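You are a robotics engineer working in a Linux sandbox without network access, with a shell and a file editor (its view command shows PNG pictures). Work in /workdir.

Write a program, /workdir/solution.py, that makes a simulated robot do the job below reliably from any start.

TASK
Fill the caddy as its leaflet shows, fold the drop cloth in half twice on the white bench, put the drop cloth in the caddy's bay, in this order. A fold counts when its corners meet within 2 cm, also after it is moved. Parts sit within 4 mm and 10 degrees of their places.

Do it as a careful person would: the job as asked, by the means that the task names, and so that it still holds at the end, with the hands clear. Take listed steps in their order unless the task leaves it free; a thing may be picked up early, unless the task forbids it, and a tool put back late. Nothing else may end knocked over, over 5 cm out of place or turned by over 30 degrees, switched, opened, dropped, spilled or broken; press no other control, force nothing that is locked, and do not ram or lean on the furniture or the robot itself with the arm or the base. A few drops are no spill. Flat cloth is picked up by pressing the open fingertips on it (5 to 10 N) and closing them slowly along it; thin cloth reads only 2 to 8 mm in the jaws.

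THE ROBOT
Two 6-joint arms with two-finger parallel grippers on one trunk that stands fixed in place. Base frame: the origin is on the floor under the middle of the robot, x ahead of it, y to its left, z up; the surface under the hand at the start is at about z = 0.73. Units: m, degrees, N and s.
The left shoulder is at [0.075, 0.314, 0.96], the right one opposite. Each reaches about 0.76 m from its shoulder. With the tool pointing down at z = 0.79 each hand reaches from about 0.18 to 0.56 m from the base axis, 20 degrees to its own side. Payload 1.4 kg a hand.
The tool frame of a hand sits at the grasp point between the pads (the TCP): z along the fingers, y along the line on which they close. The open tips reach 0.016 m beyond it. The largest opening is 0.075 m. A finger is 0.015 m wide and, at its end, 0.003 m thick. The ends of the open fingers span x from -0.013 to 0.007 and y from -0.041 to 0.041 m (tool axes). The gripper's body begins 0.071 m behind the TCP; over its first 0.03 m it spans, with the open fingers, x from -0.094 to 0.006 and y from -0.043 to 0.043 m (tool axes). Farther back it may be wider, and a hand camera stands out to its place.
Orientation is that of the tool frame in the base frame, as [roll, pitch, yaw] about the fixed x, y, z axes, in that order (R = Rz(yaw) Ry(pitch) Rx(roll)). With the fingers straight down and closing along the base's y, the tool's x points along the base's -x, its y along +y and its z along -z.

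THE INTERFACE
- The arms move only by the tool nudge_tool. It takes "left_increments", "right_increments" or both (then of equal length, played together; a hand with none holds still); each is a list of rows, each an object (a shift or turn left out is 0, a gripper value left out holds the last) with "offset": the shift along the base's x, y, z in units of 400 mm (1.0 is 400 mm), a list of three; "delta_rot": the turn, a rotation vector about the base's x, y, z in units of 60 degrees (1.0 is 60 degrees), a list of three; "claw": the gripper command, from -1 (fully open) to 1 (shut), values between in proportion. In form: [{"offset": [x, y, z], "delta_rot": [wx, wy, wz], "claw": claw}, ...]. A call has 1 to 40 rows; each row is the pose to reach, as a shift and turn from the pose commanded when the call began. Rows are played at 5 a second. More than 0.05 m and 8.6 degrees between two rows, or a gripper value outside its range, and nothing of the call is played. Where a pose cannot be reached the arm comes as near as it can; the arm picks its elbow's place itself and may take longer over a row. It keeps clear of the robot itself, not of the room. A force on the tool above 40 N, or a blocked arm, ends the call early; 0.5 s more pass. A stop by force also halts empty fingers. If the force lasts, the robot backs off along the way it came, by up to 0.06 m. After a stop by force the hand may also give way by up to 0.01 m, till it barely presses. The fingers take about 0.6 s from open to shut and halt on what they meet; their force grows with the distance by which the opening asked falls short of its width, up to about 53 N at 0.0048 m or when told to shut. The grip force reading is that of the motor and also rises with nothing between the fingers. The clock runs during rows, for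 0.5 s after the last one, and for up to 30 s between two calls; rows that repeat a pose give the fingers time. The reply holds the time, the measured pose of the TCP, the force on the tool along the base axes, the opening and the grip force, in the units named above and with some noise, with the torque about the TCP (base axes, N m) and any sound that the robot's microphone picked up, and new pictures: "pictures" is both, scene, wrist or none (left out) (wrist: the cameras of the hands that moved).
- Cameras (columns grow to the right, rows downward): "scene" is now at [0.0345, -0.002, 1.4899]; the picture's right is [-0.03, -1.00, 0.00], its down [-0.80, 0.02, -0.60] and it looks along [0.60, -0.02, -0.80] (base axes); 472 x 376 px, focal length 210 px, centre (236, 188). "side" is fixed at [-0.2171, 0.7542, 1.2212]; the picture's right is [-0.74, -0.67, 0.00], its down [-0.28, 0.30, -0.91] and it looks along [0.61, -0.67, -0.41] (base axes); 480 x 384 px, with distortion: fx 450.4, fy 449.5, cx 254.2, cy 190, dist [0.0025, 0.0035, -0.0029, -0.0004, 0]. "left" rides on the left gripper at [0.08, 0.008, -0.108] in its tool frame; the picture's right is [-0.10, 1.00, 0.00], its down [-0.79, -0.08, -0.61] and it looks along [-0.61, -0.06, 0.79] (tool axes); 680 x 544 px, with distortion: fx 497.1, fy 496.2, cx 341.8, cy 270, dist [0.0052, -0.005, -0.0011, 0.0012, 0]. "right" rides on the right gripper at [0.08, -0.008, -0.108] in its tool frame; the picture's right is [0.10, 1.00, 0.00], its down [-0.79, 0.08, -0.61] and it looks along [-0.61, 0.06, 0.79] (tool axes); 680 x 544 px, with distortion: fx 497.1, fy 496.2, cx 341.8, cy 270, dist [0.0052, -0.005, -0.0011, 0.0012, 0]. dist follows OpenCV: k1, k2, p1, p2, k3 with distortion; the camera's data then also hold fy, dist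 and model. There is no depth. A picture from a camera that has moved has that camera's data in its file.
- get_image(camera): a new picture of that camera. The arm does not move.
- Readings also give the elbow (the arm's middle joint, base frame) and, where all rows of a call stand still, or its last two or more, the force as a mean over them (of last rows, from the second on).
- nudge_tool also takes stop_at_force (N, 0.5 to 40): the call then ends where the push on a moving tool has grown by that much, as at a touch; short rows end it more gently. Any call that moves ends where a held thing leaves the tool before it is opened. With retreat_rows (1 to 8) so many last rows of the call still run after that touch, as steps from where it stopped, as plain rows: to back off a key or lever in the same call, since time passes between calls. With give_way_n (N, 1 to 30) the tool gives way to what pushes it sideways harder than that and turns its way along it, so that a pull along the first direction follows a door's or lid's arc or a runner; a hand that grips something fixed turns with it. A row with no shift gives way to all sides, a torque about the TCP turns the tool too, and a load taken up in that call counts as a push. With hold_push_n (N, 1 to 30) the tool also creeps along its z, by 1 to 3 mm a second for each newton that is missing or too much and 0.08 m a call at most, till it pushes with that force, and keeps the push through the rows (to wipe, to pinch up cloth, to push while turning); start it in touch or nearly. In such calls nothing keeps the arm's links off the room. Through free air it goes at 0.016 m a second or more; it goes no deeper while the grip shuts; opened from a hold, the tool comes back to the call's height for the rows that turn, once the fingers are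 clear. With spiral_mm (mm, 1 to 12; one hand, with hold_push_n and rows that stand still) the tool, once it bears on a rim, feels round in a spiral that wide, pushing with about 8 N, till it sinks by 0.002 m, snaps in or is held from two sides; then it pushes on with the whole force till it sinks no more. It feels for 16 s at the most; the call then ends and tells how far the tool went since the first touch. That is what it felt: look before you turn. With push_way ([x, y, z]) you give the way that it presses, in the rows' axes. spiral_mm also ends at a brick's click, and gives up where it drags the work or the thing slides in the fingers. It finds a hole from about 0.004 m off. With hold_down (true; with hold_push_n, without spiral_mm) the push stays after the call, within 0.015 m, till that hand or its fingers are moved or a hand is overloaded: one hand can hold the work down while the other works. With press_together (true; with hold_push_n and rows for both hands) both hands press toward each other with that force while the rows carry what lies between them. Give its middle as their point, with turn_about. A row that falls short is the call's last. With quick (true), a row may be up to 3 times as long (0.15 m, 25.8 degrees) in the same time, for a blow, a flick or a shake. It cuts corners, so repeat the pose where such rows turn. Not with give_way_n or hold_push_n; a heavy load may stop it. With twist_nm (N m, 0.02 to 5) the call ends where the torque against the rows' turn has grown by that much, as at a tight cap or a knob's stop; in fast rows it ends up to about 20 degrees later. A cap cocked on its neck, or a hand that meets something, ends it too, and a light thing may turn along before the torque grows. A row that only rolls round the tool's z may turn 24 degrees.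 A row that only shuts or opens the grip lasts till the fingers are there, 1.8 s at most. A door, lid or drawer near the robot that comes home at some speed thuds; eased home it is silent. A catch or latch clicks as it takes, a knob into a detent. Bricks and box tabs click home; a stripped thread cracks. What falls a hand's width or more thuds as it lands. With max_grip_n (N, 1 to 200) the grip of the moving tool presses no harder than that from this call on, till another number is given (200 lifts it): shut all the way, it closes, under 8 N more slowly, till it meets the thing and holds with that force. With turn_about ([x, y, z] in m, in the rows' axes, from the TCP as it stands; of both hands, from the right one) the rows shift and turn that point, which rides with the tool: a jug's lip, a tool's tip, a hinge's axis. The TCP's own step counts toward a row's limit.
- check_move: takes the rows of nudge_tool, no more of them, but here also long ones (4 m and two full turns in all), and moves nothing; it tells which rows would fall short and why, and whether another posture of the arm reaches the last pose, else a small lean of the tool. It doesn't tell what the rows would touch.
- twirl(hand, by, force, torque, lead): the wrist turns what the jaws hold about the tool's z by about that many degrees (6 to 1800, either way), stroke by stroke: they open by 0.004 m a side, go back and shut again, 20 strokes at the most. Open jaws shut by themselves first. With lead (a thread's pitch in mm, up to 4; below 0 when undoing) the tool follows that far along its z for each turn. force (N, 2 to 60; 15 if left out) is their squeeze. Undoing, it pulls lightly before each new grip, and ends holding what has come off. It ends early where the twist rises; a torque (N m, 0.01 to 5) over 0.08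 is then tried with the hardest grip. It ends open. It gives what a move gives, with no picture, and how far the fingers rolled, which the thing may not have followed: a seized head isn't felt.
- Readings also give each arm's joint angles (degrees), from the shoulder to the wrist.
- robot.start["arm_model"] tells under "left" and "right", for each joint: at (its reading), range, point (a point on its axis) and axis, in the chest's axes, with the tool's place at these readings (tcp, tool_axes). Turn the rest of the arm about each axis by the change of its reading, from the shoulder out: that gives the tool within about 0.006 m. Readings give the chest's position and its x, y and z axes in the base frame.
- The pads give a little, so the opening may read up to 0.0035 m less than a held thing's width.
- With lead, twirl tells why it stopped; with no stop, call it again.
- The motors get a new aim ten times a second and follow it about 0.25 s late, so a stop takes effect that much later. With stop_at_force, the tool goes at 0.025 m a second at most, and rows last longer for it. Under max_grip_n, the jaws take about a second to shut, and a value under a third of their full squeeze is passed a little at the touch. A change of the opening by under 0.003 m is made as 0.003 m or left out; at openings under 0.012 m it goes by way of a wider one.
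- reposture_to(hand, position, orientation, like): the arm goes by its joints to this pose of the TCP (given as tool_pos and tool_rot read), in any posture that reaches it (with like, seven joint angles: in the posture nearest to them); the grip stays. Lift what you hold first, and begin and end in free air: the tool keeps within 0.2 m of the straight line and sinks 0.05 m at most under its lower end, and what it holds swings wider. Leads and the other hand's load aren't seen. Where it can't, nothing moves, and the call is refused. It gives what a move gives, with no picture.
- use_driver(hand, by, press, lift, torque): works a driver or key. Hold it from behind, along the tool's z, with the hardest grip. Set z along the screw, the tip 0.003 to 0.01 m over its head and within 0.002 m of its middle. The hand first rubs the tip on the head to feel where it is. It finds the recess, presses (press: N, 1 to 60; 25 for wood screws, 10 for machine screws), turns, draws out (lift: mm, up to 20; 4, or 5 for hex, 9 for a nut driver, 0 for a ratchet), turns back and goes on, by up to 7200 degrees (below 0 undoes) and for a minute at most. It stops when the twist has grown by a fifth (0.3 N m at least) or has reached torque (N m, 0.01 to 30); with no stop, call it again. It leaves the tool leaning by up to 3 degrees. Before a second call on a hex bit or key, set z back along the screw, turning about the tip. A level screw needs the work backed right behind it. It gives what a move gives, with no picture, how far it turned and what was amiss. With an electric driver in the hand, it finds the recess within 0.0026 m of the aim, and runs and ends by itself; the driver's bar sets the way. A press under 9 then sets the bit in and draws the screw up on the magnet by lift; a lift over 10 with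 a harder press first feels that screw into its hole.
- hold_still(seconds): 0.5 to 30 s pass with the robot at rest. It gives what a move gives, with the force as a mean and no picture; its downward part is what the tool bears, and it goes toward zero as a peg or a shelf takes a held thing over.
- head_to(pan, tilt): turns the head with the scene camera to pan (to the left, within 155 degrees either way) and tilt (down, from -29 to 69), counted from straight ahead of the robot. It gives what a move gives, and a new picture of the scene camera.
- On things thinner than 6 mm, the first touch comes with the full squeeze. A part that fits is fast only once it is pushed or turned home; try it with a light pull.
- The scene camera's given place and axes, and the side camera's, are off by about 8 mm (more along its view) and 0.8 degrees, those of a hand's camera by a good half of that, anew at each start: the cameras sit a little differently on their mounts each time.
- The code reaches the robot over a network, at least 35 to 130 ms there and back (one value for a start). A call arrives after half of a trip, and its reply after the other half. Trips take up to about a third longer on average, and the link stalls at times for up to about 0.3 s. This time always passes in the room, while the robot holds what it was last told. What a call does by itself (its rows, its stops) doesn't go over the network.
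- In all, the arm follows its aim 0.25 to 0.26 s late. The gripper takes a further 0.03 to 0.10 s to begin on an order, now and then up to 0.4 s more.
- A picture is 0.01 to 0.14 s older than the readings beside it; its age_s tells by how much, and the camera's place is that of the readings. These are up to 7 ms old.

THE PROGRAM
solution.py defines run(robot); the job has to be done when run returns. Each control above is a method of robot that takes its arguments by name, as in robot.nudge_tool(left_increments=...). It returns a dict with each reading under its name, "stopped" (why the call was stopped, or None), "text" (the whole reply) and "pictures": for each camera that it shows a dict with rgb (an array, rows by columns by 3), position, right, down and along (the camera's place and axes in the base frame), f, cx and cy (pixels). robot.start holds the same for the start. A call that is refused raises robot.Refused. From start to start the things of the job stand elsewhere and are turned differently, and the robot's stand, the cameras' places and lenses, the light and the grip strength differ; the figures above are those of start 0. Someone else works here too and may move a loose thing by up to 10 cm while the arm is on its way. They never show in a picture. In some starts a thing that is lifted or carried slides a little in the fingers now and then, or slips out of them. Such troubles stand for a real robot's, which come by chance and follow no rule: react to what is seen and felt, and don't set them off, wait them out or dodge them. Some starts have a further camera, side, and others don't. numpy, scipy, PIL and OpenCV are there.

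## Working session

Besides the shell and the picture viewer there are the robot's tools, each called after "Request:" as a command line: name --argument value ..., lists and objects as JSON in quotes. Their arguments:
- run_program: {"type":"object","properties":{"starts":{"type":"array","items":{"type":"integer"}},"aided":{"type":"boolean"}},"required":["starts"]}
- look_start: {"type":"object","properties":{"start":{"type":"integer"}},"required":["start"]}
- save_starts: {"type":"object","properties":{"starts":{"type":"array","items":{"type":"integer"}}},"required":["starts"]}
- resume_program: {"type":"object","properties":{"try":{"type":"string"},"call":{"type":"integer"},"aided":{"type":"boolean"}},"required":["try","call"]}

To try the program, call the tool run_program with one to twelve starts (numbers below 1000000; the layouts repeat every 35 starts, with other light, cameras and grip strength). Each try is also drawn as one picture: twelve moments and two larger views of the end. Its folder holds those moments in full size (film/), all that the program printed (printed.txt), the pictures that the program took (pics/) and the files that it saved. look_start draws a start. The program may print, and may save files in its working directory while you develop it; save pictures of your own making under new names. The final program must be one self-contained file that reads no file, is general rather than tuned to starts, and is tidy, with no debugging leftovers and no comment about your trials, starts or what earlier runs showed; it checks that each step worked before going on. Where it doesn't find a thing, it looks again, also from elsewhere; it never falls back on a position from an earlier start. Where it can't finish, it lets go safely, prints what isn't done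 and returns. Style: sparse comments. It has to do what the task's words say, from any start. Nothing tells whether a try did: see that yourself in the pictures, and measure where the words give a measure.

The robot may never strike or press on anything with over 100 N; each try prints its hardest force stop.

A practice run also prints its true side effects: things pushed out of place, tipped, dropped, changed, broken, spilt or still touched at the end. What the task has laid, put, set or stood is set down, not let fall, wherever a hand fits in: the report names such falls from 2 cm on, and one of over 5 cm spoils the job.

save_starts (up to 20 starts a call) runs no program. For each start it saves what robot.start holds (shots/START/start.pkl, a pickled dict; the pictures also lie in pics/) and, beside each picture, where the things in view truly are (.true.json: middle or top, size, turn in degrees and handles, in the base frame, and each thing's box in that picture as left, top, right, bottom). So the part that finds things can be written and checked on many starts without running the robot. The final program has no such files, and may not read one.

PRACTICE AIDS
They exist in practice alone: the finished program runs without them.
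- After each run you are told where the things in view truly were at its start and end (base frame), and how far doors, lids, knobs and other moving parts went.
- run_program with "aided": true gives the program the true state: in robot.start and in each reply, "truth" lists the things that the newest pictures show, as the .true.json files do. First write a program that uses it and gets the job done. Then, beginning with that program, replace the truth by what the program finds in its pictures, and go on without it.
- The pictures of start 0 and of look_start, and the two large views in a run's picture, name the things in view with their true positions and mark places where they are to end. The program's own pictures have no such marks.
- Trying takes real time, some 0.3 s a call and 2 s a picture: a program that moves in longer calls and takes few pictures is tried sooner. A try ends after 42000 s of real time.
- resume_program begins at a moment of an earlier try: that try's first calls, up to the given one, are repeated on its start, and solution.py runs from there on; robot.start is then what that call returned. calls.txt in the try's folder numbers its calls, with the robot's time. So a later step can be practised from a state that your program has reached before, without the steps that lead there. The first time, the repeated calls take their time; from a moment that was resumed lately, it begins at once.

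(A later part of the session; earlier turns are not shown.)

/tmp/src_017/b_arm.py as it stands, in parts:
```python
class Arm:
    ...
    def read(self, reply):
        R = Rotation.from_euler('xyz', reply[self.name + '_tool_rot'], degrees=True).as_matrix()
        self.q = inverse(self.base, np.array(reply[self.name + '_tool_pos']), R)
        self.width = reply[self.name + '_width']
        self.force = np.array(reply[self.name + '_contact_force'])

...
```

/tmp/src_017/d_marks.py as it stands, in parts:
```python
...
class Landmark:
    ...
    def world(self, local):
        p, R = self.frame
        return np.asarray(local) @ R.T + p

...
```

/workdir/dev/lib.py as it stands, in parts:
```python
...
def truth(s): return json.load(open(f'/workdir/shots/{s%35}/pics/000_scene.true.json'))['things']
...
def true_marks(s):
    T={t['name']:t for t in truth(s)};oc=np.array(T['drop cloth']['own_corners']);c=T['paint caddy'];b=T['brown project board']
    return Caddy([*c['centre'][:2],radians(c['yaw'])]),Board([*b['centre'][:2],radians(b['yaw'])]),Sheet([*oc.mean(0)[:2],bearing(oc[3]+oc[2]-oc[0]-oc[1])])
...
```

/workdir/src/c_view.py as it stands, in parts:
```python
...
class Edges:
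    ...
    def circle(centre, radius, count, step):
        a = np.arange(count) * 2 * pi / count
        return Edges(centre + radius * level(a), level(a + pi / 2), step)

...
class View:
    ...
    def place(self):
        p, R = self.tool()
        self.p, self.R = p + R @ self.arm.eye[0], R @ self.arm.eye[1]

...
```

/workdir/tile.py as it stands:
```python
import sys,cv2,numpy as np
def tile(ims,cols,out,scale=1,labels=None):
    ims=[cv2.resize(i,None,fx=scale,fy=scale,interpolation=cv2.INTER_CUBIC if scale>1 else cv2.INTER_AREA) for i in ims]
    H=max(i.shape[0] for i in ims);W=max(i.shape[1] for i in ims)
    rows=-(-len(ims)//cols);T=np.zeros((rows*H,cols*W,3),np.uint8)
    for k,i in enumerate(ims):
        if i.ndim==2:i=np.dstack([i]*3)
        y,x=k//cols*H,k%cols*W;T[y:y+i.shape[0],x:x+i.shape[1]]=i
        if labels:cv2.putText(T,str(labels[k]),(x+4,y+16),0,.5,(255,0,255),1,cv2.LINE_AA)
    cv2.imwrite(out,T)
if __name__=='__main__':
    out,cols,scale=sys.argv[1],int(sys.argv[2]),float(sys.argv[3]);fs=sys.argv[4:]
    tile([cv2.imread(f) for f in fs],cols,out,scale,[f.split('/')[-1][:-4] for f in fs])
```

View /tmp/s1.png

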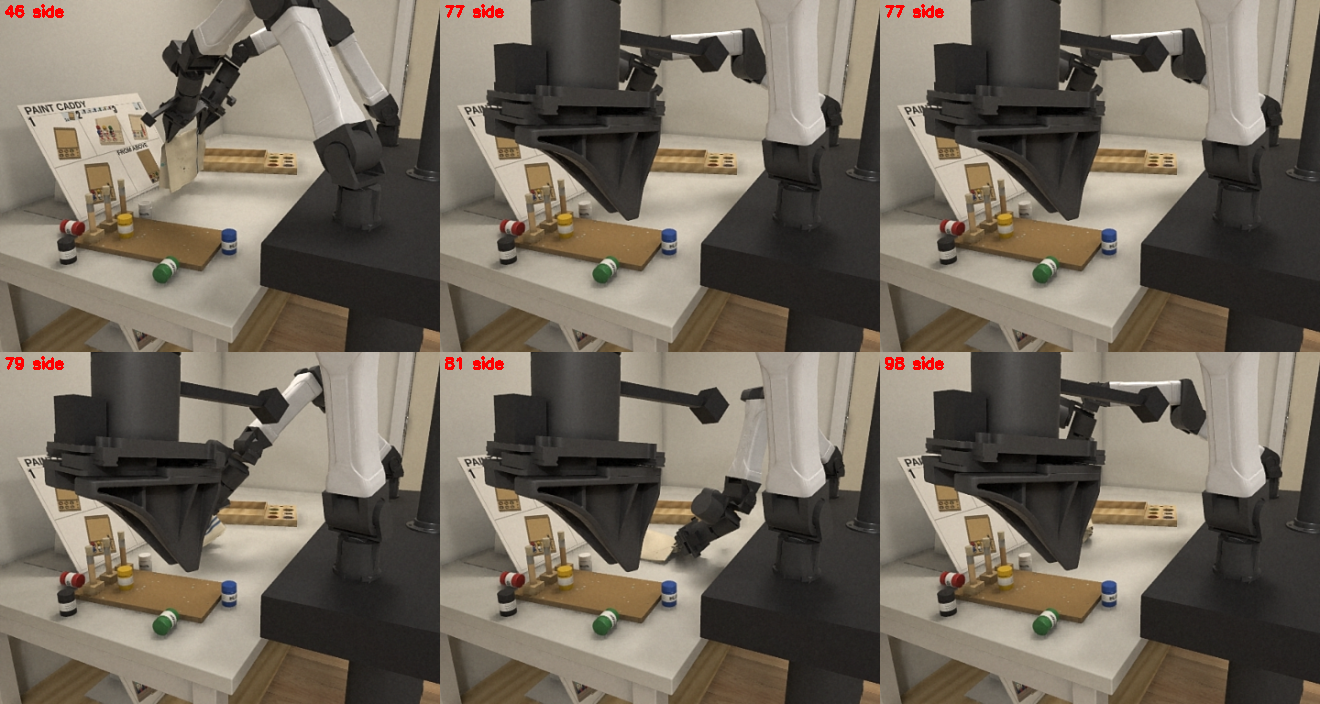

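View /tmp/s.png

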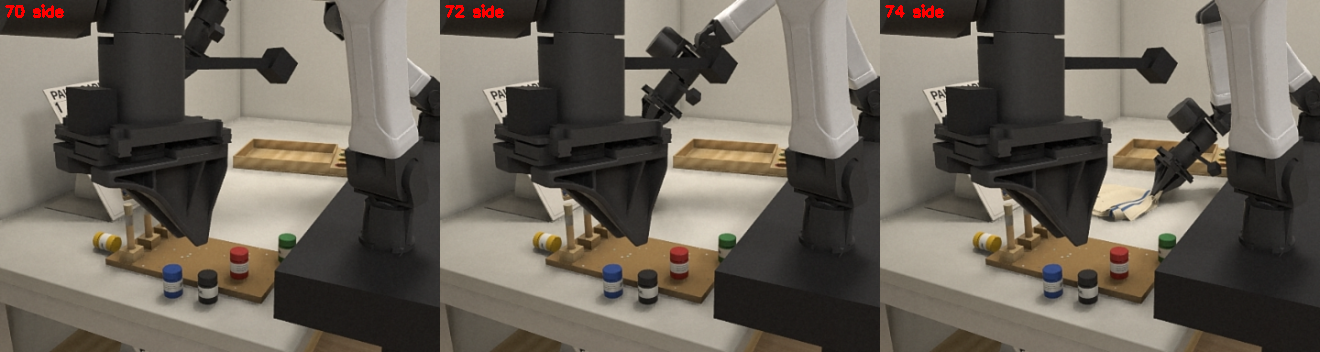

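```bash
cd /workdir; cat dev/dryc.py dev/fake.py; ls shots | head -50 | tr '\n' ' '; cat > /tmp/band.py <<'E'
exec(open('/workdir/dev/lib.py').read())
import json,glob
im=np.full((4*330,5*330,3),255,np.uint8)
for s in range(20):
    t=truth(s); 
    if s==0: print({k:list(v.keys()) for k,v in t.items() if 'pot' not in k and 'brush' not in k})
    break
E
python /tmp/band.py; sed -n 1,60p dev/lib.py
```

```text
# dry run of a cloth driver with an ideal robot: dryc.py driver start...
exec(open('/workdir/dev/lib.py').read());exec(open('/workdir/dev/fake.py').read());exec(open('/workdir/dev/rec.py').read())
class Recorder:
    def __new__(c,r):return r
exec(open(f'/workdir/dev/{sys.argv[1]}.py').read())
Arm.learn=lambda *a:None
def log(*a):
    s=' '.join(map(str,a))
    if os.environ.get('V') or any(k in s for k in ('Trac','real','lean got','bay cost')) or ('GAPS' in s and 'GAPS 0.000' not in s):print(s[-400:] if 'Trac' in s else s[:150])
def note(*a):pass
for START in map(int,sys.argv[2:]):
    print('--',START);run(Fake(START))
# ideal robot for dry runs of a driver: exec after lib.py
class Fake:
    class Refused(Exception): pass
    def __init__(s, start):
        s.start = shot(start); s.r = {k: v for k, v in s.start.items()}; s.t = 0; s.n = 0
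        s.pose = {h: (np.array(s.r[h + '_tool_pos']), Rotation.from_euler('xyz', s.r[h + '_tool_rot'], degrees=True).as_matrix()) for h in ('left', 'right')}
        s.truth = {t['name']: t for t in truth(start)}; s.fresh = truth(start)
    def floor(s, h, p, R):
        a = getattr(s, 'arms', {}).get(h)
        if a is None: return 0
        p, R = a.pose(inverse(a.base, p, R)); return BENCH + .001 - (p + R @ [0, 0, .0145])[2]
    def nudge_tool(s, **k):
        for h in ('left', 'right'):
            rows = k.get(h + '_increments')
            if rows:
                p, R = s.pose[h]; r = rows[-1]; s.pose[h] = p, R = p + .4 * np.array(r['offset']), turn(np.array(r['delta_rot']) * pi / 3) @ R
                s.r[h + '_tool_pos'] = p + UP * max(0, s.floor(h, p, R)); s.r[h + '_tool_rot'] = Rotation.from_matrix(R).as_euler('xyz', degrees=True); s.r[h + '_width'] = max(.003, (1 - r['claw']) / 2 * OPEN); n = len(rows)
        s.t += n * .2 + .6; s.n += 1
        return {**s.r, 'time': s.t, 'stopped': None, 'text': ''}
    def __getattr__(s, name):
        if name.startswith('_'): raise AttributeError(name)
        return lambda **k: {**s.r, 'time': s.t, 'stopped': None, 'text': ''}
0 1 10 11 12 13 14 15 16 17 18 19 2 3 4 5 6 7 8 9 import sys,glob,pickle,json,os,time
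sys.path[:0]=['/workdir']
from tile import tile
for _f in sorted(glob.glob('/workdir/src/*.py')): exec(compile(open(_f).read(),_f,'exec'))
np.set_printoptions(precision=4,suppress=True,linewidth=170)
def bgr(a): return np.ascontiguousarray(np.clip(a,0,255).astype(np.uint8)[...,::-1])
def shot(s): return pickle.load(open(f'/workdir/shots/{s}/start.pkl','rb'))
def truth(s): return json.load(open(f'/workdir/shots/{s%35}/pics/000_scene.true.json'))['things']
def dots(v,uv,col=(255,0,255),r=1,k=1):
    for u in np.reshape(uv,(-1,2)):
        if np.abs(u).max()<5000: cv2.circle(v,(int(((u[0]+.5)*k-.5)*16),int(((u[1]+.5)*k-.5)*16)),int(16*r),col,-1,cv2.LINE_AA,4)
def rect(view,o,ex,ey,nx,ny):
    i,j=np.meshgrid(np.arange(nx),np.arange(ny))
    v,s=view.sample(view.project(np.asarray(o)+i[...,None]*np.asarray(ex)+j[...,None]*np.asarray(ey)));return v,s
def calls(run,pics=True):
    d=glob.glob(f'/workdir/runs/{run}')[0];out=[]
    with open(d+'/calls.pkl','rb') as f:
        while True:
            try:out.append(pickle.load(f))
            except (EOFError,pickle.UnpicklingError):break
    return out
def decode(r):
    r=dict(r)
    if r.get('pictures'):r['pictures']={c:{**p,'rgb':cv2.imdecode(p['rgb'],1)} for c,p in r['pictures'].items()}
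    return r
class EndOfLog(BaseException):pass
class Replay:
    class Refused(Exception):pass
    def __init__(s,run):s.c=calls(run);s.start=decode(s.c[0][2]);s.n=0;s.truth={};s._truth(s.start)
    def _truth(s,r):
        t=r.get('truth') or []
        if isinstance(t,dict):t=t.get('things',[])
        if t:s.fresh=t
        for x in t:s.truth[x['name']]=x
    def __getattr__(s,name):
        if name.startswith('_'):raise AttributeError(name)
        def call(**k):
            s.n+=1
            if s.n>=len(s.c) or s.c[s.n][0]!=name:raise EndOfLog(f'{s.n} wanted {name}')
            s._truth(s.c[s.n][2]);return decode(s.c[s.n][2])
        return call
def log(*a):print(*a)
def true_marks(s):
    T={t['name']:t for t in truth(s)};oc=np.array(T['drop cloth']['own_corners']);c=T['paint caddy'];b=T['brown project board']
    return Caddy([*c['centre'][:2],radians(c['yaw'])]),Board([*b['centre'][:2],radians(b['yaw'])]),Sheet([*oc.mean(0)[:2],bearing(oc[3]+oc[2]-oc[0]-oc[1])])
def gauge(world,s):
    "p,R taking true coordinates to the program's"
    A=np.array([m.frame[0] for m in true_marks(s)[:2]]);B=np.array([world.caddy.frame[0],world.board.frame[0]])
    R=about(UP,bearing(B[1]-B[0])-bearing(A[1]-A[0]));return B[1]-R@A[1],R
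def surveyed(run):
    w=Worker(Replay(run));w.world=w.overview();views=w.survey();return w,views
def saved(s):
    "world, views, true parts of a stored survey"
    d=pickle.load(open(f'/workdir/v/sv{s}.pkl','rb'));views=[]
    for e in d['views']:
        v=View.__new__(View);v.__dict__.update(e);v.image=v.image.astype(np.float32);v.blurs={};v.name=v.arm;views.append(v)
    p,R=d['gauge'];T={}
    for t in d['truth']:
        if 'pot' in t['name']:T[t['name'].split()[0]]=(R@np.array(t['centre'])+p,t['tilt'],t['yaw'])
    return World(*(k(p) for k,p in zip((Caddy,Board,Sheet),d['marks']))),views,TTraceback (most recent call last):
  File "/tmp/band.py", line 6, in <module>
    if s==0: print({k:list(v.keys()) for k,v in t.items() if 'pot' not in k and 'brush' not in k})
                                                ^^^^^^^
AttributeError: 'list' object has no attribute 'items'
```

```bash
cd /workdir; cat > /tmp/band.py <<'E'
exec(open('/workdir/dev/lib.py').read())
K=400;H=260;Wd=390
im=np.full((5*H,4*Wd,3),255,np.uint8)
for s in range(20):
    c,b,sh=true_marks(s);ox,oy=(s%4)*Wd,(s//4)*H
    P=lambda p:np.stack([ox+Wd/2-K*(p[...,1]+.1)*.9,oy+H-10-K*(p[...,0]-.12)*.9],-1).astype(np.int32)
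    box=lambda m,x,y0,y1:m.world(np.array([[-x,y0,0],[x,y0,0],[x,y1,0],[-x,y1,0]]))
    cv2.polylines(im,[P(box(c,.105,-.188,.188))],True,(0,100,200),1);cv2.fillPoly(im,[P(box(c,.105,-.188,-.078))],(150,200,250));
    for y in (-.095,-.133,-.171):cv2.circle(im,P(c.world([.082,y,0])).tolist(),3,(0,0,0),-1)
    cv2.polylines(im,[P(box(b,.075,-.145,.145))],True,(0,60,120),1);cv2.fillPoly(im,[P(box(b,.067,.09,.12))],(0,60,120))
    cv2.polylines(im,[P(box(sh,.199,-.147,.147))],True,(200,100,0),1)
    cv2.polylines(im,[P(np.array([[sh.place[0]-.24,.45],[sh.place[0]-.24,-.65]]))],False,(128,128,128),1)
    for sd in (1,-1):cv2.circle(im,P(np.array([.06,.3*sd])).tolist(),int(.49*K*.9),(200,200,200),1)
    cv2.circle(im,P(np.array([.3,0])).tolist(),2,(0,0,255),-1);cv2.circle(im,P(np.array([.5,0])).tolist(),2,(0,0,255),-1)
    cv2.putText(im,str(s),(ox+4,oy+16),0,.5,(0,0,255),1)
    print(s,sh.place.round(2),'low %.2f high %.2f'%(box(c,.105,-.188,.188)[:,1].max(),box(b,.075,-.145,.145)[:,1].min()),end=' | ')
cv2.imwrite('/tmp/s.png',im)
E
python /tmp/band.py
```

```text
0 [0.49 0.08 0.  ] low -0.14 high 0.23 | 1 [ 0.39 -0.02  0.  ] low -0.27 high 0.17 | 2 [ 0.44  0.03 -0.  ] low -0.20 high 0.20 | 3 [ 0.49 -0.02  0.  ] low -0.19 high 0.14 | 4 [ 0.41  0.03 -0.02] low -0.14 high 0.20 | 5 [ 0.44  0.13 -0.  ] low -0.14 high 0.29 | 6 [ 0.49 -0.02  0.  ] low -0.27 high 0.17 | 7 [ 0.43  0.04 -0.04] low -0.20 high 0.19 | 8 [0.44 0.05 0.07] low -0.16 high 0.19 | 9 [ 0.46 -0.   -0.  ] low -0.18 high 0.17 | 10 [ 0.46  0.04 -0.05] low -0.14 high 0.20 | 11 [ 0.44  0.03 -0.  ] low -0.20 high 0.20 | 12 [ 0.44  0.03 -0.  ] low -0.22 high 0.20 | 13 [ 0.44  0.13 -0.  ] low -0.08 high 0.30 | 14 [ 0.49 -0.02  0.  ] low -0.24 high 0.17 | 15 [ 0.44  0.03 -0.  ] low -0.20 high 0.20 | 16 [ 0.44 -0.02  0.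  ] low -0.25 high 0.15 | 17 [0.49 0.08 0.  ] low -0.11 high 0.25 | 18 [ 0.49  0.03 -0.  ] low -0.22 high 0.22 | 19 [0.46 0.03 0.02] low -0.21 high 0.22 | 
```

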